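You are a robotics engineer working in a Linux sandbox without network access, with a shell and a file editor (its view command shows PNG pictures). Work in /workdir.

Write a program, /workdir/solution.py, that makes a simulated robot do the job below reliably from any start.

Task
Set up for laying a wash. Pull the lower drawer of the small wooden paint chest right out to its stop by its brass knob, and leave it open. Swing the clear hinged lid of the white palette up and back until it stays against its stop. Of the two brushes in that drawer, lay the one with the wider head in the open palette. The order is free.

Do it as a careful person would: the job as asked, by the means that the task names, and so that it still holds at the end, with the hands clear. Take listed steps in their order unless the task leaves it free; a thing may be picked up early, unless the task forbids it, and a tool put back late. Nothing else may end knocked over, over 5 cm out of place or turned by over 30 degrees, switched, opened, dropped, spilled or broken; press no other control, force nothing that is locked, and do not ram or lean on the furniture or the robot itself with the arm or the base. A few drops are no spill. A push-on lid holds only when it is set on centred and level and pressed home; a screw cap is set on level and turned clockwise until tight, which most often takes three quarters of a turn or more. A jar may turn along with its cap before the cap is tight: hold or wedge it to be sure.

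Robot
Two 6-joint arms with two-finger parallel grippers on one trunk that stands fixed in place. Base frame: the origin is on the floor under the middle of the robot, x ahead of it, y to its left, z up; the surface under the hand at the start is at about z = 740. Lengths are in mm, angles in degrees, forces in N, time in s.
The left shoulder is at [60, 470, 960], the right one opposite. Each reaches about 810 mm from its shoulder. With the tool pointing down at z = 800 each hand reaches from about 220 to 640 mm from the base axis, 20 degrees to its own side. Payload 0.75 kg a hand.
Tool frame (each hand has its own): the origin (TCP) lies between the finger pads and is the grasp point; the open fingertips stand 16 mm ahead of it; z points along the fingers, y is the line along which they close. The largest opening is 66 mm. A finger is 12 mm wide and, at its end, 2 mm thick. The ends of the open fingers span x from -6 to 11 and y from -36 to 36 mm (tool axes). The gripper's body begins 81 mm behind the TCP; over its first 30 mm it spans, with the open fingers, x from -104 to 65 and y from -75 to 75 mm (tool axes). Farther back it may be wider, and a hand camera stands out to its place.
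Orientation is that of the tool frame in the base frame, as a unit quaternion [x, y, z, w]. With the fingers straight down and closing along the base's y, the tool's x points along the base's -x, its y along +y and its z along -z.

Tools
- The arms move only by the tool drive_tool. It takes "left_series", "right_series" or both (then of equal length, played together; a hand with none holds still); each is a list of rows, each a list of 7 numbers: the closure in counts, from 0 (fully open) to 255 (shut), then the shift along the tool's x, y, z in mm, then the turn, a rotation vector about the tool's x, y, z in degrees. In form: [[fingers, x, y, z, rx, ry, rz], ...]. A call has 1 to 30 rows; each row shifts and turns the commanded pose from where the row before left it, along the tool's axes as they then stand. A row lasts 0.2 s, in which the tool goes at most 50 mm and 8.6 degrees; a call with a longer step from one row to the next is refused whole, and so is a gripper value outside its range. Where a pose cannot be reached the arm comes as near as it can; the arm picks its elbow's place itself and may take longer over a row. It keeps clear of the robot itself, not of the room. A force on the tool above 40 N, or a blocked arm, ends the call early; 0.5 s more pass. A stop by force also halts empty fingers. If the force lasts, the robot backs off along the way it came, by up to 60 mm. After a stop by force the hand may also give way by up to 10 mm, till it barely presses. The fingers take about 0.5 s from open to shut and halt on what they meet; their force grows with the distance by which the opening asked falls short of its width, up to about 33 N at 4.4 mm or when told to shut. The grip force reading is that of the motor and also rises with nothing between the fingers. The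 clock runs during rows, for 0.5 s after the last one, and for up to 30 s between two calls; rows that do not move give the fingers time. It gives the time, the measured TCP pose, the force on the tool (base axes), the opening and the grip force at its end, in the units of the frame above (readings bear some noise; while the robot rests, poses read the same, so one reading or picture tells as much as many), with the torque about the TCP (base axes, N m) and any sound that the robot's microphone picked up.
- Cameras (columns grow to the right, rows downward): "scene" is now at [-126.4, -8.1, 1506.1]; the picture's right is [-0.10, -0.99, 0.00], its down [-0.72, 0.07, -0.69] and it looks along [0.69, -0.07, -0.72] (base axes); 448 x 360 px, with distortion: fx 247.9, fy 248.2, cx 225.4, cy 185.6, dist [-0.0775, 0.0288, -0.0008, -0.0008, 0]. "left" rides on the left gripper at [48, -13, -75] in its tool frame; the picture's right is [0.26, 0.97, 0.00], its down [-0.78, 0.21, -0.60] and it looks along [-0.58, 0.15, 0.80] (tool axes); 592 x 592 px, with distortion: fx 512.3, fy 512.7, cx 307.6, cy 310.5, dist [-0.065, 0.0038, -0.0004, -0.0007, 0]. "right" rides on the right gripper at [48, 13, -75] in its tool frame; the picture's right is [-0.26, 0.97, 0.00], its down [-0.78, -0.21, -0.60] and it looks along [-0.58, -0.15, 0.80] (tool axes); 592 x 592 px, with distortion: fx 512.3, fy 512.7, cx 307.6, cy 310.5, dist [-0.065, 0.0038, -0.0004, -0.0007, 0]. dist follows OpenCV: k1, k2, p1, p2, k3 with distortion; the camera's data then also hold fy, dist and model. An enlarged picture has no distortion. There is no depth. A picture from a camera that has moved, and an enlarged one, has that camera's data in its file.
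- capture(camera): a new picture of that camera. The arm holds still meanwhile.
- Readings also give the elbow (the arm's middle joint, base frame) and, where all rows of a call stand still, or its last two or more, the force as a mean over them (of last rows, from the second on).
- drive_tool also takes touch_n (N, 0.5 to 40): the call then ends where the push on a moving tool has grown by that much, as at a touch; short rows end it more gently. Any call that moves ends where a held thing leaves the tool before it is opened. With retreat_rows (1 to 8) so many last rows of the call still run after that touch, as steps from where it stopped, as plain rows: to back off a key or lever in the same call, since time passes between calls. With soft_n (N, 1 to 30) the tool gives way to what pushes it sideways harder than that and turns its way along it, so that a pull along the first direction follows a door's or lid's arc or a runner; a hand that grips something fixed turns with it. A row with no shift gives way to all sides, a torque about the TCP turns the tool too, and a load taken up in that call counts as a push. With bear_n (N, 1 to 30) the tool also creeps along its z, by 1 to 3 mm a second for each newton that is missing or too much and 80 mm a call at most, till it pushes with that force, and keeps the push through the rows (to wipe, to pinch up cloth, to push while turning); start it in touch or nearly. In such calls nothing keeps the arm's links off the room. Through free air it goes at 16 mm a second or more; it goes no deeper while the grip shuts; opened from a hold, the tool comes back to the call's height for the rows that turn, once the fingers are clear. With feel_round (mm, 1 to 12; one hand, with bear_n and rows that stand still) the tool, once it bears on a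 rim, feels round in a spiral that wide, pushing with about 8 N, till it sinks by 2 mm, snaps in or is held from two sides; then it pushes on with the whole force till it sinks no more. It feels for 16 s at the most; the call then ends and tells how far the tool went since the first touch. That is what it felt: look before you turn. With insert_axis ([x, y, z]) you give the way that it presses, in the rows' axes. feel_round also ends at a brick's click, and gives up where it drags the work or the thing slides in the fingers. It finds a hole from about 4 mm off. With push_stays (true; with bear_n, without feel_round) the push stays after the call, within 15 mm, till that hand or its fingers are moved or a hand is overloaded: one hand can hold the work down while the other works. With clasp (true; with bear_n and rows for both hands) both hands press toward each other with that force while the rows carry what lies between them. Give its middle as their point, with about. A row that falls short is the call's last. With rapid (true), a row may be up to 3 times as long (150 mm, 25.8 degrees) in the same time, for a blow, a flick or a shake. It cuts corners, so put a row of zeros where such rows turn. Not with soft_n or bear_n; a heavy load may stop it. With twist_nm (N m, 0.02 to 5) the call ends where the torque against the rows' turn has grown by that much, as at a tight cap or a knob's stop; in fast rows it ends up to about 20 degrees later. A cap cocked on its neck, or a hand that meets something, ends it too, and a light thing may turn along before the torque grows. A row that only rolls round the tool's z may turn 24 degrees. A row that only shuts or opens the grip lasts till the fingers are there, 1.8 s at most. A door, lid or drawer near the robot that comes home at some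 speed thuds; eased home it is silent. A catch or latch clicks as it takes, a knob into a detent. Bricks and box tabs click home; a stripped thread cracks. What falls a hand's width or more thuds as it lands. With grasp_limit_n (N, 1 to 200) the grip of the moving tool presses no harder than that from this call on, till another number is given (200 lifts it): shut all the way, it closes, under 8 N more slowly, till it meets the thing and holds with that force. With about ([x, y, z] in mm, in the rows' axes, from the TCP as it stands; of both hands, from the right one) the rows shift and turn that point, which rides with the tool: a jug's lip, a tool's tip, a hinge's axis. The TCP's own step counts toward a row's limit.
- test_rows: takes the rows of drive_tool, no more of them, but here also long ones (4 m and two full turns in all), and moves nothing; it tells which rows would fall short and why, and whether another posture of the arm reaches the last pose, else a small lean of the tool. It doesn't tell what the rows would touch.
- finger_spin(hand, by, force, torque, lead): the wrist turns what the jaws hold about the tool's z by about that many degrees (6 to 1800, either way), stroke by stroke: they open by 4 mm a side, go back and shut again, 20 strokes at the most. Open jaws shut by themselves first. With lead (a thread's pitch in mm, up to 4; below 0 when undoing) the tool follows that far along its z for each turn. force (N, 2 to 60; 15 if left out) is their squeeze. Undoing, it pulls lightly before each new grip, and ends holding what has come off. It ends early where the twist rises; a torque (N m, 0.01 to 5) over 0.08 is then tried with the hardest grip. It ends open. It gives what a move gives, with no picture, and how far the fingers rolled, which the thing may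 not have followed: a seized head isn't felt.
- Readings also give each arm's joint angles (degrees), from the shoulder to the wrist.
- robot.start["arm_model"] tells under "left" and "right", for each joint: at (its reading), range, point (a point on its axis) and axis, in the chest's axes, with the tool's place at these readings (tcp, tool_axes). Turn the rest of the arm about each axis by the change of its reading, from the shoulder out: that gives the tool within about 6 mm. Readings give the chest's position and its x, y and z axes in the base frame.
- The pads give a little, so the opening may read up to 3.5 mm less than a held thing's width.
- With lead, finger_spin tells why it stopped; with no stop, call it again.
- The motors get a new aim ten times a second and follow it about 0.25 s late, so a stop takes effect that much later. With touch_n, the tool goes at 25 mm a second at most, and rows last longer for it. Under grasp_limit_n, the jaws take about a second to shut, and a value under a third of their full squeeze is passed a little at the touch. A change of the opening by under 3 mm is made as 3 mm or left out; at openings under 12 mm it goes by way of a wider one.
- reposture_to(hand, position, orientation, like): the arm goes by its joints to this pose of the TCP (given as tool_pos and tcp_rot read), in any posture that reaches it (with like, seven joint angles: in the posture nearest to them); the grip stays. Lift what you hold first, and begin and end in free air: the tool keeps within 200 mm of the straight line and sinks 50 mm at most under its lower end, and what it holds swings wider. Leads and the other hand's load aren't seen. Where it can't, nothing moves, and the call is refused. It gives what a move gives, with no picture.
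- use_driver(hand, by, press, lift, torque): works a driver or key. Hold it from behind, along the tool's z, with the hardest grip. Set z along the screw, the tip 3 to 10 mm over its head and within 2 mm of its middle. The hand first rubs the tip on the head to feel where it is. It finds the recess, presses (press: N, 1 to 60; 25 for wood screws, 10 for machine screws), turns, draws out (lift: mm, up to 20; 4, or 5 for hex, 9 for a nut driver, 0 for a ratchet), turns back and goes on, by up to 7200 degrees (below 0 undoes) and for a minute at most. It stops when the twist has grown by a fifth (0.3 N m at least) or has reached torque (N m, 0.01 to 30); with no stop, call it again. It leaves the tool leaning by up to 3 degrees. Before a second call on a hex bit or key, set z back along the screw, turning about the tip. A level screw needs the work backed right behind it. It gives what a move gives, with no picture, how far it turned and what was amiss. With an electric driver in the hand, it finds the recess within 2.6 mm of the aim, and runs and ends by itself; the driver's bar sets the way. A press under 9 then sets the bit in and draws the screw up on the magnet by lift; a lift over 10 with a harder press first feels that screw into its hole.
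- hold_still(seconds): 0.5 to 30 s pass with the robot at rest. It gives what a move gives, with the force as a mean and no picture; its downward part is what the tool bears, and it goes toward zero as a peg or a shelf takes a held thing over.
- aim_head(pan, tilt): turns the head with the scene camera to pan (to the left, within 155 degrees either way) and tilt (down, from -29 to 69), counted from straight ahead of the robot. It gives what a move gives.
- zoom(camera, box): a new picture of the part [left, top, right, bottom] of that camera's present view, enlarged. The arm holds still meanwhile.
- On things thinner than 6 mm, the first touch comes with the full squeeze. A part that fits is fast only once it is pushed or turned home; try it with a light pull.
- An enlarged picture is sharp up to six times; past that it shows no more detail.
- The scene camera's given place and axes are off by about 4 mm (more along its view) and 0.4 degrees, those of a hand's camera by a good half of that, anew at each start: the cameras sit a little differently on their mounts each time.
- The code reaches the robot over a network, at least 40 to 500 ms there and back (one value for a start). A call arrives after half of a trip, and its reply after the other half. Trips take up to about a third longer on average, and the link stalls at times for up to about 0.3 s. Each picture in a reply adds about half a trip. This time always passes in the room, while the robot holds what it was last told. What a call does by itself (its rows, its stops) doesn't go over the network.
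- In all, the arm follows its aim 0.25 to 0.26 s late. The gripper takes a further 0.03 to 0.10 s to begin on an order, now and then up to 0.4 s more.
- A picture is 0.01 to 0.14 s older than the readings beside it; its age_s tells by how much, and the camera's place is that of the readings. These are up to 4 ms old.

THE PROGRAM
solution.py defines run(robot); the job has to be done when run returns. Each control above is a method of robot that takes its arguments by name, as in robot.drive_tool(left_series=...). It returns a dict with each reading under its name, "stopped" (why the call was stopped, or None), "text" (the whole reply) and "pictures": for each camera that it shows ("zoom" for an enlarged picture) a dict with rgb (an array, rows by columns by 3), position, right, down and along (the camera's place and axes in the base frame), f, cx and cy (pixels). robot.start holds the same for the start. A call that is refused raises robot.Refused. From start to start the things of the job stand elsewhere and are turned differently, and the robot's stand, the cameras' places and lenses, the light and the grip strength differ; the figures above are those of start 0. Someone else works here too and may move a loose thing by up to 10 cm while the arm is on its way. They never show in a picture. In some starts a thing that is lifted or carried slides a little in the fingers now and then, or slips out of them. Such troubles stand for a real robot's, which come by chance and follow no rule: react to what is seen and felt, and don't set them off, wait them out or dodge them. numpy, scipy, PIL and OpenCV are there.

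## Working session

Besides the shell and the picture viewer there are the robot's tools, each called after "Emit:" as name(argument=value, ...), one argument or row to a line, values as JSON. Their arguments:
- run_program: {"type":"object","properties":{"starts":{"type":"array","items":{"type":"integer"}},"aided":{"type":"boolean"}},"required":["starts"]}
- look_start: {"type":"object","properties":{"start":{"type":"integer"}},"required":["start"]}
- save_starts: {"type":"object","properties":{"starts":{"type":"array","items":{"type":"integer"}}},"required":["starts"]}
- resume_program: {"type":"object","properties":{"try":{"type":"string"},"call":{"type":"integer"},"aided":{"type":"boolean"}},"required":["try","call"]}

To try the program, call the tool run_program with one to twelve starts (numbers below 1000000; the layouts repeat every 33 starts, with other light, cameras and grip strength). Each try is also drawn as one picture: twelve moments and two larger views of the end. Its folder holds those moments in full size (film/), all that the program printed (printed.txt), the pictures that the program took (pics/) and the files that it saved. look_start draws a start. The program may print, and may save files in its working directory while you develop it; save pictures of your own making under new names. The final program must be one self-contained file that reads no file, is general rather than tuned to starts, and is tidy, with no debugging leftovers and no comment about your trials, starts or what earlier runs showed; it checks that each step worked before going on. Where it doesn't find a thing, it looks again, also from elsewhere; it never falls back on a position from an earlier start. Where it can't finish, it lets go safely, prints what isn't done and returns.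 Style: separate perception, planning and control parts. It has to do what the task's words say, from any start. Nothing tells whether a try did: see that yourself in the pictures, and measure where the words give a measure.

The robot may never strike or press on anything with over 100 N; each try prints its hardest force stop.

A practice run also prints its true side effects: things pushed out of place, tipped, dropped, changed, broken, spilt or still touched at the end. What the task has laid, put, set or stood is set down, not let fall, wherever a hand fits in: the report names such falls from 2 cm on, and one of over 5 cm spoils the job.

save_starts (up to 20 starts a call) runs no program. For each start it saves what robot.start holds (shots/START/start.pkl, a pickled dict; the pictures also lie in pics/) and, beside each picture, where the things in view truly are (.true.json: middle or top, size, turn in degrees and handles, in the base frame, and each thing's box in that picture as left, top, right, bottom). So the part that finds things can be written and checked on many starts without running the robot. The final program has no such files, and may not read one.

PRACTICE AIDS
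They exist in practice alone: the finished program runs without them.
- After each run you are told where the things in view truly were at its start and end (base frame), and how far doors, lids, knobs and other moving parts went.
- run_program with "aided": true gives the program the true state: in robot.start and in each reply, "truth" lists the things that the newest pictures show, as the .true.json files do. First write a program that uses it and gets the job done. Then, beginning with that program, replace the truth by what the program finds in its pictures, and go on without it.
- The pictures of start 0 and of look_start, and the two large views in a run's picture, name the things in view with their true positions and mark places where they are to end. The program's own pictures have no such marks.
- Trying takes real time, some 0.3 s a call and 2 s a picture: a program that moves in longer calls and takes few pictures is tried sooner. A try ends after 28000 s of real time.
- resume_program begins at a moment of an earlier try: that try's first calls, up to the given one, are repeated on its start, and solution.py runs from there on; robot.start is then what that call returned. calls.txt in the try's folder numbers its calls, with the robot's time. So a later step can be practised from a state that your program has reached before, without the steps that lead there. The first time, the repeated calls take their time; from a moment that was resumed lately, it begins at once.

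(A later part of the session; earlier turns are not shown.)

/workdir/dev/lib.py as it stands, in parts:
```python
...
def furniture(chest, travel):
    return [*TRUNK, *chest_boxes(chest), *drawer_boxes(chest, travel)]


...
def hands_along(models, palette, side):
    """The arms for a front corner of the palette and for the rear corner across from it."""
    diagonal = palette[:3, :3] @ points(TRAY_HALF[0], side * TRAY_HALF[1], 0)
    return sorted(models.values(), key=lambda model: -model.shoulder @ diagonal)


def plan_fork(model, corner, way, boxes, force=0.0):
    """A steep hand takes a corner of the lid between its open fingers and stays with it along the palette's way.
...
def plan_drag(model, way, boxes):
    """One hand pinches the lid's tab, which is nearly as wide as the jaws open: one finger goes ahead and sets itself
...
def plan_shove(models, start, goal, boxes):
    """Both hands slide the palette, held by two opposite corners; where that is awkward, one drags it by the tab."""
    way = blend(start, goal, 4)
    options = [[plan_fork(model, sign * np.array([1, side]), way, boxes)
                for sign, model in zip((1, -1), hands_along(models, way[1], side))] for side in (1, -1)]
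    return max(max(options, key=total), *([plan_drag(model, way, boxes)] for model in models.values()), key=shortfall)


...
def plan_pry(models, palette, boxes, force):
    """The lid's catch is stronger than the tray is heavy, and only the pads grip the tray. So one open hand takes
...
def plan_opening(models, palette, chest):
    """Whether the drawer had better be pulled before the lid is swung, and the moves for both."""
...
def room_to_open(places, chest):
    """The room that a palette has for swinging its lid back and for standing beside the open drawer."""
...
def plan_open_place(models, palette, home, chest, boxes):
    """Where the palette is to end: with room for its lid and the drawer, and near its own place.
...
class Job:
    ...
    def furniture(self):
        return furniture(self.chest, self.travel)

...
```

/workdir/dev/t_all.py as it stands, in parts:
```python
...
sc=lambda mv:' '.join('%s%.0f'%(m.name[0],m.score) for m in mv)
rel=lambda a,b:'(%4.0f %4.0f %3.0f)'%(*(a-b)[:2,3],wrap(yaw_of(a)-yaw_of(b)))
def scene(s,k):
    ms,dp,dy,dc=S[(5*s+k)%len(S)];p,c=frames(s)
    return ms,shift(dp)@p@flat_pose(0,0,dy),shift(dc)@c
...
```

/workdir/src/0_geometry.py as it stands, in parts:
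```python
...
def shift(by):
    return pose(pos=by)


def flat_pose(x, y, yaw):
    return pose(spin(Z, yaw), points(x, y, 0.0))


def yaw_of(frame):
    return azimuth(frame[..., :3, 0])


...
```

```bash
cd /workdir; ls dev; cat dev/t_all.py; cat dev/t_dist.py; cat dev/t_job.py; cat sub.py; cat build.sh; nproc
```

```text
__pycache__
cam.py
ctl.py
dbg.py
dims.py
e_all.py
e_b.py
e_drag.py
e_fast.py
e_ho.py
e_ho2.py
e_lever.py
e_mu.py
e_pad.py
e_pry.json
e_pry.py
e_res.py
e_run.py
e_run2.py
e_t.py
e_tow.py
e_wedge.py
e_wedge2.py
errm.py
fitfr.py
kin.py
knob.py
layouts.py
lib.py
models.pkl
pairs.pkl
pairs.py
pryb.py
rim.py
rim2.py
t_all.py
t_b2.py
t_b3.py
t_br.py
t_carry.py
t_cmp.py
t_dist.py
t_dr.py
t_e.py
t_eight.py
t_f.py
t_fk.py
t_ho.py
t_job.py
t_mc.py
t_nu.py
t_off.py
t_per.py
t_pick.py
t_pick2.py
t_plan.py
t_r.py
t_room.py
t_six.py
t_six2.py
t_sw.py
t_sw2.py
t_tab.py
t_tight.py
t_tilt.py
t_tow.py
t_tr.py
t_tr2.py
t_tr3.py
t_tr4.py
t_trk.py
t_viv.py
t_x.py
tape.py
twist1.py
from lib import *
from layouts import frames
import sys,time,os,pickle
S=pickle.load(open('/workdir/dev/models.pkl','rb'))
F=float(os.environ.get("F",20));K=int(os.environ.get("K",4));K0=int(os.environ.get("K0",0))
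sc=lambda mv:' '.join('%s%.0f'%(m.name[0],m.score) for m in mv)
rel=lambda a,b:'(%4.0f %4.0f %3.0f)'%(*(a-b)[:2,3],wrap(yaw_of(a)-yaw_of(b)))
def scene(s,k):
    ms,dp,dy,dc=S[(5*s+k)%len(S)];p,c=frames(s)
    return ms,shift(dp)@p@flat_pose(0,0,dy),shift(dc)@c
def one(a):
    s,k=a;ms,p,c=scene(s,k);B=furniture(c,0);t=time.time()
    o='%2d/%d %4.0f %4.0f %4.0f '%(s,k,*p[:2,3],yaw_of(p))
    try:
        e=plan_open_place(ms,p,p,c,B);o+='end'+rel(e,p)
        y=plan_pry_place(ms,p,e,c,B,F);o+=' pry'+rel(y,p)
        e=plan_open_place(ms,y,p,c,B);o+=' end'+rel(e,p)+' d%.0f room%.0f'%(apart(e,p)[0],room_to_open(e,c))
        o+=' | pry '+sc(plan_pry(ms,y,B,F))+(lambda r:' %s '%('DRAWER1' if r[0] else 'lid1')+sc(r[1]))(plan_opening(ms,e,c))
        for a,b in ((p,y),(y,e)):
            if sum(apart(a,b))>1:o+=' shove '+sc(plan_shove(ms,a,b,B))
    except Trouble as x: o+=' FAIL '+str(x)
    return o+' %.0fs'%(time.time()-t)
if __name__=='__main__':
    from multiprocessing import Pool
    for r in Pool(2).imap(one,[(s,k) for s in [int(a) for a in sys.argv[1:]] or range(33) for k in range(K0,K0+K)]): print(r,flush=True)
from t_all import *
def moved(s,k):
    ms,p,c=scene(s,k);B=furniture(c,0);r=np.random.default_rng(100*s+k)
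    while True:
        a=r.uniform(0,6.283);d=r.uniform(50,100);q=shift([d*np.cos(a),d*np.sin(a),0])@p
        if place(np.linalg.inv(c@TABLE_EDGE),q[:3,3])[0]>50 and separation(palette_boxes(q,0)[-2:],[*chest_boxes(c),*drawer_boxes(c,0)])>5: return ms,p,q,c,B
def one(a):
    s,k=a;ms,p,q,c,B=moved(s,k)
    return '%2d/%d %4.0f %4.0f %4.0f depth %3.0f deck %3.0f '%(s,k,*q[:2,3],yaw_of(q),place(np.linalg.inv(c@TABLE_EDGE),q[:3,3])[0],separation(palette_boxes(q,0)[-2:],[DECK])),shortfall(plan_shove(ms,q,q,B))
if __name__=='__main__':
    from multiprocessing import Pool
    R=Pool(2).map(one,[(s,k) for s in range(33) if s!=6 for k in range(8)])
    print(len(R),sum(v==-np.inf for _,v in R),sum(-np.inf<v<-20 for _,v in R))
    for o,v in R:
        if v==-np.inf: print(o)
# offline run of the whole Job with ideal motion and perception: finds planning failures
from lib import *
import lib,sys,os,time,traceback,pickle
from t_all import scene,rel
START={'left':np.array([0.1,-3.8,89,-0.1,95.5,0.2]),'right':np.array([28.2,0.5,83,0,97.1,28.1])}
class FArm:
    def __init__(s,n):
        s.name=n;s.nominal=s.model=ArmModel(n);s.joints=START[n];s.width=s.opening=66.
    tool=property(lambda s:s.model.tool(s.joints))
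class FMotion:
    def __init__(s,robot): s.arms={n:FArm(n) for n in SIDES}
    def follow(s,paths,*a,**k):
        for n,p in paths.items(): s.arms[n].joints=np.atleast_2d(p)[-1]+W.rng.normal(size=6)*.1
    arrive=follow
    def rest(s,n): pass
    def miss(s,n,g): return np.zeros(3)
    def jaws(s,n,o):
        a=s.arms[n];a.opening=o;f=sys._getframe(1).f_code.co_name
        a.width=min(o,66) if o else {'drag':TAB_WIDTH,'take_knob':KNOB_SIZE}.get(f,9.)
        return a.width
class FEyes:
    def __init__(s,r): s.wide=s;s.position=np.array([-131.,7,1499])
    def __getattr__(s,k): return lambda *a,**k:None
class W: pass
lib.Motion,lib.Eyes=FMotion,FEyes
lib.is_tipped=lambda *a:W.job.used<W.need
lib.find_knob=lambda v,e:e+W.rng.normal(size=3)*2
lib.sight_handle=lambda *a:W.rng.normal()*2
lib.sight_grip=lambda *a:None
lib.measure_travel=lambda *a:W.job.travel
lib.is_unveiled=lambda *a:W.job.lid_angle==LID_STOP
lib.fit_arm=lambda n,*a:(W.ms[n],1)
lib.paint_features=lib.vividness=lambda *a:1
jit=lambda p,d,y:shift([*W.rng.normal(size=2)*d,0])@p@flat_pose(0,0,W.rng.normal()*y)
J0=Job
class J(J0):
    def __init__(s,r): J0.__init__(s,r);W.job=s
    def find_palette(s): return W.p
    def find_chest(s): return W.c
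    def follow_chest(s):
        if s.travel>150 and sys._getframe(1).f_code.co_name=='draw_to_stop': W.c=W.c@shift(-2*X)
        s.chest=W.c
    def confirm_palette(s,w=5): return np.zeros(3) if w<30 else W.rng.normal(size=3)*[4,4,0]
    def find_brush(s): return W.b if W.b is not None else W.c@W.b0
    def shove(s,g): W.log.append('shove');J0.shove(s,g);W.p=jit(g,2,.6)
    def pry(s):
        W.log.append('pry');s.used=s.pry_force;J0.pry(s);W.p=jit(W.p,4,1.5)
    def swing(s): W.log.append('swing');J0.swing(s);W.p=jit(W.p,2,1)
    def pull(s): W.log.append('pull');J0.pull(s)
    def hand_over(s): W.log.append('over');J0.hand_over(s)
    def set_down(s,m): W.b=s.holder.model.tool(m.joints[3])@np.linalg.inv(s.grip);J0.set_down(s,m)
lib.Job=J;lib.MOST_TROUBLES=2
def note(t,*a):
    if t=='TROUBLE':
        W.log.append('TROUBLE[%s <%s>]'%(a[0],' '.join(f.name for f in traceback.extract_tb(a[0].__traceback__)[2:] if 'lib' in f.filename)))
lib.note=note;lib.print=lambda *a:W.log.append(a[0]) if a[0]!='Trouble:' else 0
pt=lib.plan_transit
def pt2(*a):
    t=time.time()
    try:
        r=pt(*a)
        if len(r)>1 and os.environ.get('DUMP'): pickle.dump(a,open('/tmp/tr/%d_%d_%d.pkl'%(*W.key,time.time()*1000),'wb'))
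        return r
    except Trouble: pickle.dump(a,open('/tmp/transit_%d_%d.pkl'%W.key,'wb'));raise
    finally: W.slow=max(W.slow,time.time()-t)
lib.plan_transit=pt2
class Rob: Refused=KeyError
def one(a):
    W.key=a;W.rng=r=np.random.default_rng(a[0]*100+a[1]);W.ms,W.p,W.c=scene(*a);home=W.p;W.log=[];W.b=None;W.slow=0
    W.need=r.choice([20,20,20,28,36])
    W.b0=pose(spin(Z,r.choice([90,-90])+r.uniform(-5,5)),[r.uniform(-82,-45),r.uniform(-45,45),DRAWER_FLOOR+HANDLE_RADIUS])
    if not os.environ.get('WIDE'): W.b0=pose(spin(Z,-90+r.uniform(-5,5)),[r.uniform(-70,-50),r.choice([29,r.uniform(-30,95)]),DRAWER_FLOOR+HANDLE_RADIUS])
    W.log.append('b%.0f,%.0f,%.0f'%(*W.b0[:2,3],yaw_of(W.b0)))
    t=time.time();lib.run(Rob)
    return '%2d/%d %s %s %.0fs transit%.1f'%(*a,rel(W.p,home),' '.join(W.log),time.time()-t,W.slow)+(' DISPLACED' if apart(W.p,home)[0]>50 or apart(W.p,home)[1]>30 else '')
if __name__=='__main__':
    from multiprocessing import Pool
    K=int(os.environ.get("K",2));K0=int(os.environ.get("K0",0))
    for r in Pool(2).imap(one,[(s,k) for s in [int(a) for a in sys.argv[1:]] or [i for i in range(33) if i not in(6,8)] for k in range(K0,K0+K)]): print(r,flush=True)
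def sub(p,a,b,n=1):
    p={'G':'src/0_geometry.py','V':'src/1_perception.py','P':'src/2_planning.py','C':'src/3_control.py','J':'src/4_job.py'}.get(p,p)
    s=open(p).read();assert s.count(a)>=1,(p,a);open(p,'w').write(s.replace(a,b) if n==0 else s.replace(a,b,n))
def cut(p,a,z,b):
    p={'G':'src/0_geometry.py','V':'src/1_perception.py','P':'src/2_planning.py','C':'src/3_control.py','J':'src/4_job.py'}.get(p,p)
    s=open(p).read();i=s.index(a);j=s.index(z,i) if z else len(s);open(p,'w').write(s[:i]+b+s[j:])
G,V,P,C,J=['/workdir/src/'+n for n in ('0_geometry.py','1_perception.py','2_planning.py','3_control.py','4_job.py')]
#!/bin/bash
# lib = all parts (with note() debug calls); final = note() statements stripped; else experiment importing lib
cd /workdir; python3 - "$@" <<'P'
import glob,sys,ast
s='\n\n'.join(open(f).read() for f in sorted(glob.glob('src/[0-9]*.py')))
open('dev/lib.py','w').write(s+"\n\ndef note(*a): pass\n")
if len(sys.argv)>1:
    if sys.argv[1]=='final':
        drop={i for n in ast.walk(ast.parse(s)) if isinstance(n,ast.Expr) and isinstance(n.value,ast.Call) and getattr(n.value.func,'id','')=='note' for i in range(n.lineno,n.end_lineno+1)}
        s=''.join(l for i,l in enumerate(s.splitlines(True),1) if i not in drop and 'self.reply = ' not in l);ast.parse(s)
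    else: s="import sys;sys.path.insert(0,'/workdir/dev')\nfrom lib import *\nimport lib\n"+open(sys.argv[1]).read()
    open('solution.py','w').write(s)
P
2
```

```bash
cd /workdir; cat src/1_perception.py
```

```text
# ======================================================================================
# Perception: from pictures to poses
# ======================================================================================


class View:
    """One picture with its camera."""

    def __init__(self, picture):
        u, _, vt = np.linalg.svd(np.array([picture[k] for k in ("right", "down", "along")], float).T)
        self.rgb = np.ascontiguousarray(picture["rgb"], np.uint8)
        self.pose = pose(u @ vt, picture["position"])
        self.focal = np.array([picture["f"], picture.get("fy") or picture["f"]], float)
        self.centre = np.array([picture["cx"], picture["cy"]], float)
        self.size = np.array(self.rgb.shape[1::-1])
        self.dist = np.zeros(5) if picture.get("dist") is None else np.array(picture["dist"], float)

    @property
    def position(self):
        return self.pose[:3, 3]

    def _distort(self, xy):
        k1, k2, p1, p2 = self.dist[:4]
        x, y = xy[..., 0], xy[..., 1]
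        r = np.minimum(x * x + y * y, 2.5)
        gain = 1 + k1 * r + k2 * r * r
        return np.stack([x * gain + 2 * p1 * x * y + p2 * (r + 2 * x * x),
                         y * gain + 2 * p2 * x * y + p1 * (r + 2 * y * y)], -1)

    def pixels(self, spots):
        local = (spots - self.position) @ self.pose[:3, :3]
        xy = np.clip(local[..., :2] / np.maximum(local[..., 2:], 1.0), -5, 5)
        return self._distort(xy) * self.focal + self.centre

    def rays(self, pixels):
        seen = (np.asarray(pixels, float) - self.centre) / self.focal
        xy = seen
        for _ in range(6):
            xy = xy + seen - self._distort(xy)
        return unit(points(xy[..., 0], xy[..., 1], 1.0) @ self.pose[:3, :3].T)

    def colours(self, spots):
        """The colours seen at a two-dimensional array of places; NaN outside the picture."""
        uv = self.pixels(spots).astype(np.float32)
        return cv2.remap(self.rgb.astype(np.float32), uv[..., 0], uv[..., 1], cv2.INTER_LINEAR,
                         borderValue=(np.nan,) * 3)

    def box_around(self, spots):
        """A part of the picture, of the picture's own shape, that holds these places."""
        uv = self.pixels(spots).reshape(-1, 2)
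        half = self.size / 2 * np.clip((np.ptp(uv, axis=0) / self.size).max(), 1 / 6, 1)
        middle = np.clip((uv.min(0) + uv.max(0)) / 2, half, self.size - half)
        return [float(v) for v in (*(middle - half), *(middle + half))]


def at_height(origin, rays, z):
    return origin + rays * (z - origin[2]) / rays[..., 2:]


def lightness(rgb):
    return np.log(rgb.min(-1) + 15.0)


def light_rectangles(view, half, z, count=3):
    """The likeliest poses of a light, level rectangle on a darker ground."""
    step, radius = 5.0, 130
    gaze = yaw_of(view.pose) + 90
    middle = place(flat_pose(0, 0, gaze), 600 * X)
    ticks = np.arange(-radius, radius + 1) * step
    cells = np.rint(half / step).astype(int)
    found = []
    for yaw in gaze + np.arange(-90, 90, 3.0):
        frame = flat_pose(middle[0], middle[1], yaw)
        top = np.log(view.colours(place(frame, points(ticks[:, None], ticks, z))).mean(-1) + 15)
        sides = []
        for axis, sign in itertools.product((0, 1), (1, -1)):
            slope = np.nan_to_num(ndimage.gaussian_filter1d(top, 1.3, axis, order=1))
            edge = ndimage.uniform_filter1d(np.clip(sign * slope, -0.02, 0.08), 2 * cells[1 - axis], 1 - axis)
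            sides.append(np.roll(ndimage.maximum_filter1d(edge, 3, axis), sign * cells[axis], axis))
        score = ndimage.gaussian_filter(np.sum(sides, 0), 1.0)
        i, j = np.unravel_index(score.argmax(), score.shape)
        found.append((score[i, j], frame @ flat_pose(ticks[i], ticks[j], 0)))
    best = []
    for _, frame in sorted(found, key=lambda item: -item[0]):
        if all(apart(frame, other)[0] > 40 or apart(frame, other)[1] > 8 for other in best):
            best.append(frame)
    return best[:count]


# ---- the palette ----

RimMarks = namedtuple("RimMarks", "origin rays normals")
RIM_STRETCHES = 88


def mark_rim(view, palette, search):
    """Sight lines to the bright bead of the tray's rim, near where this pose puts it."""
    across = np.arange(-search - 5, search + 5.1, 0.25)
    spots, normals = [], []
    for normal in (X, -X, Y, -Y):
        along = np.cross(Z, normal)
        out, length = abs(normal[:2]) @ RIM_HALF, abs(along[:2]) @ RIM_HALF
        count = int(length // 10 - 1.5) * 2
        stations = (np.arange(count * 5) - count * 2.5 + 0.5) * 2
        strip = place(palette, RIM_Z * Z + stations[:, None, None] * along + (out + across)[:, None] * normal)
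        profiles = np.median(lightness(view.colours(strip)).reshape(count, 5, -1), 1)
        slope = np.nan_to_num(ndimage.gaussian_filter1d(profiles, 2.5, order=1)) * 4
        rise, fall = np.maximum(slope, 0), np.maximum(-slope, 0)
        ridge = np.max([np.sqrt(np.roll(rise, k, 1) * np.roll(fall, -k, 1)) for k in range(7, 12)], 0)
        ridge = ndimage.gaussian_filter1d(ridge, 1.5) * (abs(across) <= search)
        for i in np.flatnonzero(ridge.max(1) > 0.025):
            spots.append(strip[5 * i + 2, ridge[i].argmax()])
            normals.append(normal[:2])
    return RimMarks(view.position, np.reshape(spots, (-1, 3)) - view.position, np.reshape(normals, (-1, 2)))


def rim_misses(marks, palette):
    origin = place(np.linalg.inv(palette), marks.origin)
    spots = at_height(origin, marks.rays @ palette[:3, :3], RIM_Z)
    return (spots[:, :2] * marks.normals).sum(1) - abs(marks.normals) @ RIM_HALF


def fit_rim(view, guess, searches=(16, 6, 3)):
    """The level pose of the tray near a guess, and the share of its rim that bears it out."""
    def moved(x):
        return shift(x[3] * unit(place(guess, RIM_Z * Z) - view.position)) @ guess @ flat_pose(*x[:3])

    x = np.zeros(4)
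    for search in searches:
        marks = mark_rim(view, moved(x), search)
        x = least_squares(lambda x: np.r_[rim_misses(marks, moved(x)), x * [0.002, 0.002, 0.002, 0.05]],
                          x, loss="cauchy", f_scale=search / 8).x
    return guess @ flat_pose(*x[:3]), (abs(rim_misses(marks, moved(x))) < 1.2).sum() / RIM_STRETCHES


def paint_at(view, frame, ys, z):
    """How much the colour varies along some strips across the tray."""
    rgb = np.log(view.colours(place(frame, points(np.arange(-80, 81, 2.0), ys[:, None], z))) + 15)
    return np.nan_to_num((rgb - rgb.mean(-1, keepdims=True)).std(1)).mean()


def face_tab(view, palette):
    """The tray's pose turned so that x points at the tab: the empty brush well then lies toward +y."""
    well = np.arange(DIVIDER_Y + 5, RIM_HALF[1] - 5, 2.0)
    return min((palette, palette @ flat_pose(0, 0, 180)),
               key=lambda frame: sum(paint_at(view, frame, well, z) for z in (TABLE_Z + 5, RIM_Z)))


def fit_tray(view, guess):
    """As fit_rim, for a rough guess. The divider looks like an end of the rim, but beyond a true end it is dark."""
    def light_beyond(frame):
        x, y = grid(np.arange(-90, 91, 4), TRAY_HALF[1] + np.arange(4, 21, 2))
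        strips = [place(frame, points(x, end * y, [[TABLE_Z], [RIM_Z]])) for end in (1, -1)]
        return sum(np.nan_to_num(view.colours(strip), nan=128).mean((1, 2)).min() for strip in strips)

    shifted = fit_rim(view, guess)[0] @ shift(points(0, np.arange(-32, 33, 8), 0))
    palette, share = fit_rim(view, min(shifted, key=light_beyond))
    return face_tab(view, palette), share


def vividness(view, palette):
    """How strong the colour is at each place on the tray's floor."""
    spots = place(palette, points(np.arange(-80, 81.0), np.arange(-125, 100.0)[:, None], TRAY_FLOOR + 2))
    return np.log(cv2.GaussianBlur(np.nan_to_num(view.colours(spots)), (0, 0), 3) + 15).std(-1)


def is_unveiled(now, veiled):
    """Whether most of the paints are more vivid than they were under the shut lid."""
    paints = veiled > np.percentile(veiled, 60)
    note("clear", 0.1 * np.median(now[paints] / veiled[paints]) * 1000)
    return np.median(now[paints] / veiled[paints]) > 1.08


def paint_features(view, palette):
    spots = points(np.arange(-160, 160, 0.7)[:, None], np.arange(-210, 210, 0.7), TABLE_Z + 6)
    grey = np.nan_to_num(view.colours(place(palette, spots))).mean(-1).astype(np.uint8)
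    keys, codes = cv2.SIFT_create(contrastThreshold=0.015).detectAndCompute(grey, None)
    return np.array([spots[round(k.pt[1]), round(k.pt[0])] for k in keys]), codes


def match_paint(reference, view, palette):
    """Places on the tray's floor (palette frame) and the hand camera's sight lines to them, or None."""
    spots, codes = paint_features(view, palette)
    if len(spots) < 20:
        return None
    pairs = {a.trainIdx: a.queryIdx for a, b in cv2.BFMatcher().knnMatch(reference[1], codes, 2)
             if a.distance < 0.8 * b.distance}
    if len(pairs) < 20:
        return None
    known, seen = reference[0][list(pairs.values())], spots[list(pairs)]
    agree = cv2.findHomography(known[:, :2], seen[:, :2], cv2.RANSAC, 4.0)[1].ravel() > 0
    if agree.sum() < 20:
        return None
    return known[agree], place(palette, seen[agree]) - view.position


def track_paint(reference, view, palette):
    """The tray's pose from the paints on its floor, or None where too few of them show."""
    match = match_paint(reference, view, palette)
    if match is None:
        return None
    known, seen = (spots[:, 0] + 1j * spots[:, 1] for spots in (match[0], view.position + match[1]))
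    turn = np.vdot(known - known.mean(), seen - seen.mean())
    middle = seen.mean() - known.mean() * turn / abs(turn)
    return flat_pose(middle.real, middle.imag, np.angle(turn, deg=True))


def is_tipped(reference, view, palette):
    """Whether the paints on its floor show the tray to be tipped up about its rear edge."""
    def misses(x):
        frame = palette @ flat_pose(*x[:3]) @ turned_about(points(-TRAY_HALF[0], 0, TABLE_Z), spin(Y, -x[3]))
        return np.cross(unit(match[1]), place(frame, match[0]) - view.position).ravel()

    match = match_paint(reference, view, palette)
    tilt = least_squares(misses, np.zeros(4), loss="soft_l1", f_scale=0.3).x[3] if match else 0.0
    note("tilt" if tilt > 0.3 or not match else "confirm level", tilt)
    return tilt > 1.5


# ---- the arms' own errors ----

def fit_arm(name, looks, reference, palette):
    """An arm's true kinematics, from (joints, view) pairs in which its camera sees the tray.
    Also gives the share of the rim marks that the result explains."""
    spread = np.array([1.5, 0.5, 0.5, 3, 3, 3, 5, 5, 1, 1.5, 1.5, 1.5, 0.2, 0.2, 0.2])
    joints = np.array([q for q, _ in looks])
    read = ArmModel(name).tool(joints)

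    def as_seen(errors):
        model = ArmModel(name, errors)
        return read @ np.linalg.inv(model.tool(joints) @ model.mount) @ palette

    def solve(misses, errors, scale):
        def cost(errors):
            m = np.concatenate(misses(as_seen(errors))) / scale
            return np.r_[0.5 * np.sign(m) * np.sqrt(np.log1p(m * m)), errors / spread]
        return least_squares(cost, errors, x_scale=spread, max_nfev=40).x

    def paint_misses(frames):
        return [(at_height(place(np.linalg.inv(f), view.position), m[1] @ f[:3, :3], TABLE_Z + 6) - m[0]).ravel()
                for f, (_, view), m in zip(frames, looks, matches) if m]

    matches = [match_paint(reference, view, palette) for _, view in looks]
    if sum(m is not None for m in matches) < 3:
        return ArmModel(name), 0.0
    errors = solve(paint_misses, np.zeros(15), 15.0)
    for search in (6, 3):
        marks = [mark_rim(view, f, search) for (_, view), f in zip(looks, as_seen(errors))]
        errors = solve(lambda frames: list(map(rim_misses, marks, frames)), errors, search / 6)
    misses = np.concatenate(list(map(rim_misses, marks, as_seen(errors))))
    return ArmModel(name, errors), (abs(misses) < 0.8).mean()


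# ---- the chest ----

def brassiness(rgb):
    red, green, blue = np.moveaxis(rgb + 4.0, -1, 0)
    return (green - blue) / (green + blue), (red - green) / (red + green)


def brass_blobs(rgb):
    yellow, red = brassiness(cv2.GaussianBlur(np.nan_to_num(rgb), (0, 0), 1.0))
    return ndimage.gaussian_filter(yellow - red, 5.0) - ndimage.gaussian_filter(yellow - red, 12.0)


def fit_chest(view, guess):
    """The chest's pose from the two knobs, one above the other, and the level seams of its front; or None."""
    ys, zs = np.arange(-170, 170.1, 1.0), np.arange(TABLE_Z - 10, BOARD_Z - 20, 1.0)

    def front(frame, depth):
        return np.nan_to_num(view.colours(place(frame, points(depth, ys, zs[:, None]))))

    def seams(frame):
        return (np.diff(np.log(front(frame, CHEST_FRONT) + 15).mean(1), axis=0) ** 2).sum()

    chest = guess
    for _ in range(2):
        blobs = brass_blobs(front(chest, 0.0))
        gap = int(UPPER_KNOB_Z - KNOB_Z)
        pairs = np.minimum(blobs[:-gap], blobs[gap:])
        i, j = np.unravel_index(pairs.argmax(), pairs.shape)
        if pairs[i, j] < 0.03:
            return None
        knob = at_height(view.position, place(chest, [0, ys[j], zs[i]]) - view.position, KNOB_Z)
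        chest = max(flat_pose(knob[0], knob[1], yaw_of(chest) + np.arange(-6, 6.1, 0.25)), key=seams)
    return chest


def measure_travel(view, chest):
    """How far the lower knob, brass with wood on either side, stands out from its shut place; or None."""
    travels, ys = np.arange(-30, DRAWER_TRAVEL + 35), np.arange(-36, 37.0)
    rgb = np.nan_to_num(view.colours(place(chest, points(-travels[:, None], ys, KNOB_Z))))
    yellow, red = (ndimage.gaussian_filter(shade, 4.0) for shade in brassiness(cv2.GaussianBlur(rgb, (0, 0), 1.0)))
    brass = yellow - red
    in_wood = np.minimum(red[:, :-48], red[:, 48:]) > min(red.min() + 0.045, 0.06)
    knob = (brass[:, 24:-24] - np.maximum(brass[:, :-48], brass[:, 48:])) * in_wood
    note("travel", knob.max(), np.sort(knob.max(1))[-45])
    return travels[knob.max(1).argmax()] if knob.max() > 0.1 else None


def find_knob(view, expected):
    """The middle of the brass knob that a hand camera sees near an expected place, or None."""
    yellow, _ = brassiness(cv2.GaussianBlur(view.rgb.astype(np.float32), (0, 0), 1.2))
    across = unit(np.cross(Z, expected - view.position))
    knobs = []
    for level in np.arange(0.2, 0.4, 0.02):
        mask = cv2.morphologyEx((yellow > level).astype(np.uint8), cv2.MORPH_OPEN, np.ones((5, 5)))
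        for contour in cv2.findContours(mask, cv2.RETR_EXTERNAL, cv2.CHAIN_APPROX_NONE)[0]:
            hull = cv2.convexHull(contour)
            m = cv2.moments(hull)
            if m["m00"] > max(900, 0.7 * np.pi * cv2.minEnclosingCircle(hull)[1] ** 2):
                sight = view.rays(np.array([m["m10"], m["m01"]]) / m["m00"])
                knobs.append(view.position + sight * KNOB_SIZE / np.ptp(view.rays(hull[:, 0]) @ across))
    knobs = [knob for knob in knobs if norm(knob - expected) < 18]
    return np.median(knobs, 0) if knobs else None


def track_chest(before, after, chest):
    """The chest's pose in a later view, from how far the board on its top has slid."""
    margin = 60
    xs, ys = (np.arange(-half - margin - 8, half + margin + 8) for half in BOARD_HALF)
    spots = place(chest, points(BOARD_MIDDLE + xs[:, None], ys[ys > -2 * margin], BOARD_Z))
    old, new = (np.nan_to_num(view.colours(spots)) for view in (before, after))
    y, x = cv2.minMaxLoc(cv2.matchTemplate(new, old[margin:-margin, margin:-margin], cv2.TM_CCOEFF_NORMED))[3]
    return chest @ flat_pose(x - margin, y - margin, 0)


# ---- the brushes ----

Brush = namedtuple("Brush", "frame width")


def maroon_at(view, frame, xs, ys):
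    yellow, red = brassiness(view.colours(place(frame, points(xs[:, None], ys, 0))))
    return red - yellow


def ferrule(view, frame):
    """How much brass there is beyond the handle's end at +x, and how wide it is where the bristles begin."""
    xs, ys = HANDLE_HALF + np.arange(6.0, 31), np.arange(-24, 25.0)
    yellow = np.nan_to_num(brassiness(view.colours(place(frame, points(xs[:, None], ys, 0))))[0])
    brass = ndimage.gaussian_filter(yellow, 1.0) - max(np.median(yellow[:, :6]), np.median(yellow[:, -6:]))
    level = brass[:, abs(ys) < 4].mean()
    return level, np.percentile((brass > abs(level) / 2).sum(1), 85)


def fit_brush(view, line):
    """The brush whose handle lies along this frame's x. The handle is thickest near the brass ferrule."""
    xs = np.arange(-140, 141.0)
    seen = maroon_at(view, line, xs, np.arange(-10, 10.1, 0.5))
    maroon, in_picture = np.nan_to_num(seen), ~np.isnan(seen).any(1)
    thickness = (maroon > np.percentile(maroon.max(1), 90) * 0.4).sum(1) + 0.01

    def likeness(x, end):
        shape = np.interp(end * (xs - x), *HANDLE_SHAPE, left=0, right=0) * in_picture + 0.01
        brass, _ = ferrule(view, line @ flat_pose(x, 0, 90 - 90 * end))
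        return unit(shape) @ unit(thickness) + 0.3 * np.clip(brass, 0, 0.08)

    x, end = max(itertools.product(np.arange(-50, 51, 2), (1, -1)), key=lambda option: likeness(*option))
    frame = line @ flat_pose(x, 0, 90 - 90 * end)
    return Brush(frame, ferrule(view, frame)[1])


def sight_handle(view, brush, station):
    """How far to the side of its expected place a hand camera sees this station of the handle; or None."""
    xs, ys = np.arange(-HANDLE_HALF, BRUSH_END), np.arange(-22, 22.1, 0.5)
    maroon = ndimage.gaussian_filter(np.nan_to_num(maroon_at(view, brush, xs, ys)), (2, 5))
    ridge = maroon[:, 20:-20] - np.maximum(maroon[:, :-40], maroon[:, 40:])
    here, beyond = (ridge[abs(xs - x) < 15].mean(0) for x in (station, HANDLE_HALF + 35))
    note("sight", here.max(), beyond[here.argmax()])
    return ys[20:-20][here.argmax()] if here.max() > max(0.12, 2 * beyond[here.argmax()]) else None


def is_wide(brush):
    return 0.57 < brush.width / WIDE_HEAD < 1.35


def is_new(frame, brushes):
    """Whether a handle here is another than those of these brushes."""
    return all((abs(place(np.linalg.inv(brush.frame), frame[:3, 3]))[:2] > [120, 12]).any() for brush in brushes)


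def find_brushes(view, plane, radius):
    """The brushes in a frame's x-y plane, known by their maroon handles; the widest head comes first."""
    step = 2.0
    ticks = np.arange(-radius, radius + 1, step)
    found = []
    for yaw in np.arange(0, 180, 2.0):
        frame = plane @ flat_pose(0, 0, yaw)
        seen = maroon_at(view, frame, ticks, ticks)
        maroon = cv2.GaussianBlur(np.nan_to_num(seen), (0, 0), 1.2)
        ridge = maroon - np.maximum(np.roll(maroon, 5, 1), np.roll(maroon, -5, 1))
        evidence = np.where(np.isnan(seen), 0.25, np.tanh(np.maximum(ridge, 0) / 0.15))
        score = ndimage.uniform_filter(evidence, (int(2 * HANDLE_HALF / step) + 1, 3))
        for i, j in np.argwhere((score > 0.55) & (score == ndimage.maximum_filter(score, (61, 9)))):
            found.append((score[i, j], frame @ flat_pose(ticks[i], ticks[j], 0)))
    brushes = []
    for _, line in sorted(found, key=lambda item: -item[0]):
        if is_new(line, brushes):
            brushes.append(fit_brush(view, line))
    return sorted(brushes, key=lambda brush: -brush.width)


def sight_grip(view, tool, grip):
    """A hand's pose on the brush that it holds, which may have slid and turned between the pads; or None."""
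    held = tool @ np.linalg.inv(grip)
    along, normal = held[:3, 0], tool[:3, 1]
    plane = pose(np.column_stack([along, np.cross(normal, along), normal]), held[:3, 3])
    for brush in find_brushes(view, plane, 140):
        pinch = place(np.linalg.inv(brush.frame) @ tool, (TIP - HANDLE_RADIUS) * Z)
        if abs(pinch[0]) < HANDLE_HALF and abs(pinch[1]) < 15 and brush.frame[:3, 0] @ along > -0.2:
            return np.linalg.inv(brush.frame @ np.linalg.inv(plane) @ held) @ tool
    return None
```

```bash
cd /workdir; cat dev/layouts.py; ls runs | tail -5; ls runs/086_start209
```

```text
import json,glob,cv2
from kin import *
def truth(s):
    tr={}
    for f in glob.glob('/workdir/shots/%d/pics/*.true.json'%s):
        j=json.load(open(f));j=j if isinstance(j,list) else j.get('things',j)
        tr.update({t['name']:t for t in j})
    return tr
def frames(s):
    tr=truth(s);p=tr['palette'];d=tr['lower paint drawer'];k=np.array(d['handles'][0]);v=np.array(d['centre'])-k
    return pose(rz(np.radians(p['yaw'])),[*p['centre'][:2],0]),pose(rz(np.arctan2(v[1],v[0])),[*k[:2],0])
if __name__=='__main__':
    ims=[]
    for s in range(35):
        im=np.full((230,280,3),255,np.uint8)
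        if s<33:
            P,C=frames(s)
            def box(F,x0,x1,y0,y1,col):
                p=np.array([[x0,y0,0,1],[x1,y0,0,1],[x1,y1,0,1],[x0,y1,0,1]])@F.T
                cv2.polylines(im,[np.c_[140-p[:,1]/4,245-p[:,0]/4].round().astype(np.int32)],True,col)
            box(np.eye(4),0,176,-600,600,(0,0,0));box(P,-107,107,-156,156,(255,0,0));box(P,107,127,-30,30,(255,0,0));box(P,-222,-134,-161,161,(0,170,0))
            box(C,19,262,-195,195,(0,80,160));box(C,-136,19,-183,183,(0,0,255));box(C,-163,-136,-10,10,(0,0,255))
            cv2.putText(im,str(s),(5,20),0,.6,(0,0,0))
        ims.append(im)
    cv2.imwrite('v/a.png',np.vstack([np.hstack(ims[i:i+5]) for i in range(0,35,5)]))
086_start205
086_start206
086_start207
086_start208
086_start209
calls.txt
film
film.png
pics
printed.txt
solution.py
```

```bash
cd /workdir; ./build.sh; cd dev; cat > t_209.py <<'E'
from t_all import *
for k in range(4):
    ms,p,c=scene(11,k);B=furniture(c,0)
    q=shift([50,44,0])@p@flat_pose(0,0,1)
    print(k,p[:2,3],yaw_of(p),c[:2,3],yaw_of(c),'room',room_to_open(p,c),room_to_open(q,c))
    print(' shove0',sc(plan_shove(ms,q,q,B)),' pry',sc(plan_pry(ms,q,B,20)),' open',sc(plan_opening(ms,q,c)[1]))
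    for s in (1,-1): print('   fork',s,[sc([plan_fork(m,sg*np.array([1,s]),np.array([q]*4),B)]) for sg,m in zip((1,-1),hands_along(ms,q,s))])
    print('   drag',[sc([plan_drag(m,np.array([q]*4),B)]) for m in ms.values()])
    try: print(' end',rel(plan_open_place(ms,q,p,c,B),p))
    except Trouble as x: print(x)
E
python3 t_209.py
```

```text
0 [514.05478473 201.63109863] -87.26278338762162 [ 727.65711024 -249.11659043] 4.807953963030471 room 93.20875004972424 42.50091362938036
 shove0 r-inf l22  pry r-inf l22  open r21 l-19
   fork 1 ['r-inf', 'l22']
   fork -1 ['r-inf', 'l-6']
   drag ['l-inf', 'r-inf']
 end (  50   44   1)
1 [508.61059143 205.82016152] -87.385579804875 [ 727.3852587  -248.42794885] 4.807953963030471 room 97.72864852033442 47.01461632485612
 shove0 r-inf l22  pry r-inf l22  open r22 l-inf
   fork 1 ['r-inf', 'l22']
   fork -1 ['r-inf', 'l-2']
   drag ['l-inf', 'r-inf']
the palette has no room to stand open beside the open drawer within 5 cm of its place
2 [502.98345063 198.34599486] -87.10281264763393 [ 717.93311207 -252.32495324] 4.807953963030471 room 95.00296392085602 44.30317960720788
 shove0 r-inf l21  pry r-inf l21  open r24 l-inf
   fork 1 ['r-inf', 'l21']
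   fork -1 ['r-inf', 'l-4']
   drag ['l-inf', 'r-inf']
the palette has no room to stand open beside the open drawer within 5 cm of its place
3 [517.66763074 199.14358984] -87.49584056557762 [ 738.08716975 -257.1383399 ] 4.807953963030471 room 98.89186438678033 48.172257959433125
 shove0 r-inf l23  pry r-inf l23  open r22 l-16
   fork 1 ['r-inf', 'l23']
   fork -1 ['r-inf', 'l-2']
   drag ['l-inf', 'r-inf']
 end (  50   44   1)
```

```bash
cd /workdir; for r in runs/07[0-4]_* runs/08[0256]_*; do echo "$r: $(grep Trouble $r/printed.txt 2>/dev/null | cut -c10-60 | sort | uniq -c | tr '\n' ';' | tr -s ' ')"; done | grep -v ': $'; ls -d runs/07[0-4]_* runs/08[0256]_* | wc -l
```

```text
runs/070_start113:  1 a hand is held up on its way; 1 the brush has slid in the fingers; 19 the wide brush is not to be seen;
runs/070_start116:  1 stopped in row 5 (right hand): the force on the too;
runs/070_start117:  1 stopped in row 13 (right hand): the held thing left; 1 stopped in row 17 (right hand): the held thing left; 1 stopped in row 5 (right hand): the held thing left ; 1 the brush has slid in the fingers;
runs/070_start118:  1 stopped in row 6 (right hand): the held thing left ;
runs/070_start119:  1 a hand is held up on its way; 1 stopped in row 8 (right hand): the held thing left ;
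runs/070_start121:  1 stopped in row 4 (right hand): the held thing left ;
runs/070_start123:  1 the brush has slid in the fingers;
runs/071_start127:  1 stopped in row 11 (left hand): the force on the too;
runs/071_start128:  1 stopped in row 6 (right hand): the held thing left ;
runs/071_start130:  1 stopped in row 7 (right hand): the force on the too;
runs/071_start132:  20 no hand can get at the brush;
runs/073_start143:  1 the palette does not lie as it did;
runs/073_start148:  1 stopped in row 6 (left hand): the force on the tool;
runs/073_start149:  1 a hand is held up on its way;
runs/074_start138:  20 there is no place where the palette can stand open;
runs/074_start140:  1 a hand is held up on its way;
runs/074_start152:  1 the palette does not lie as it did;
runs/074_start155:  1 stopped in row 8 (right hand): the held thing left ;
runs/074_start156:  20 the hands cannot get at the palette's corners;
runs/074_start160:  1 stopped in row 13 (right hand): the force on the to;
runs/080_start162:  1 stopped in row 13 (right hand): the held thing left;
runs/080_start163:  1 stopped in row 7 (right hand): the held thing left ;
runs/080_start165:  20 the next move is out of reach;
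runs/080_start166:  1 the left arm finds no free way;
runs/080_start171:  20 the next move is out of reach;
runs/080_start173:  1 the palette has no room to stand open beside the op;
runs/082_start176:  1 stopped in row 17 (left hand): the force on the too; 1 stopped in row 17 (right hand): the force on the to;
runs/082_start184:  1 stopped in row 12 (right hand): the held thing left;
runs/085_start186:  1 stopped in row 6 (right hand): the held thing left ;
runs/085_start190:  1 stopped in row 13 (left hand): the force on the too;
runs/085_start191:  1 stopped in row 9 (left hand): the force on the tool;
runs/085_start197:  1 stopped in row 4 (right hand): the held thing left ; 1 the brush has slid in the fingers;
runs/086_start200:  1 stopped in row 6 (right hand): the held thing left ;
runs/086_start201:  1 stopped in row 4 (right hand): the held thing left ;
runs/086_start202:  1 stopped in row 10 (right hand): the held thing left; 1 stopped in row 12 (right hand): the force on the to;
runs/086_start204:  1 the palette has no room to stand open beside the op;
runs/086_start206:  1 the palette has no room to stand open beside the op;
runs/086_start207:  1 a hand is held up on its way;
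runs/086_start208:  1 stopped in row 5 (right hand): the held thing left ;
runs/086_start209:  1 the palette does not lie as it did; 1 the palette has no room to stand open beside the op;
97
```

```bash
cd /workdir/dev; time python3 t_dist.py
```

```text
256 5 8
 4/4  313   89 -179 depth  62 deck   8 
11/0  535  259  -87 depth 225 deck 192 
11/3  529  286  -87 depth 209 deck 187 
30/7  316  110    3 depth  57 deck  19 
31/3  556  243  -61 depth 251 deck 184 
real	0m28.158s
user	0m53.929s
sys	0m1.644s
```

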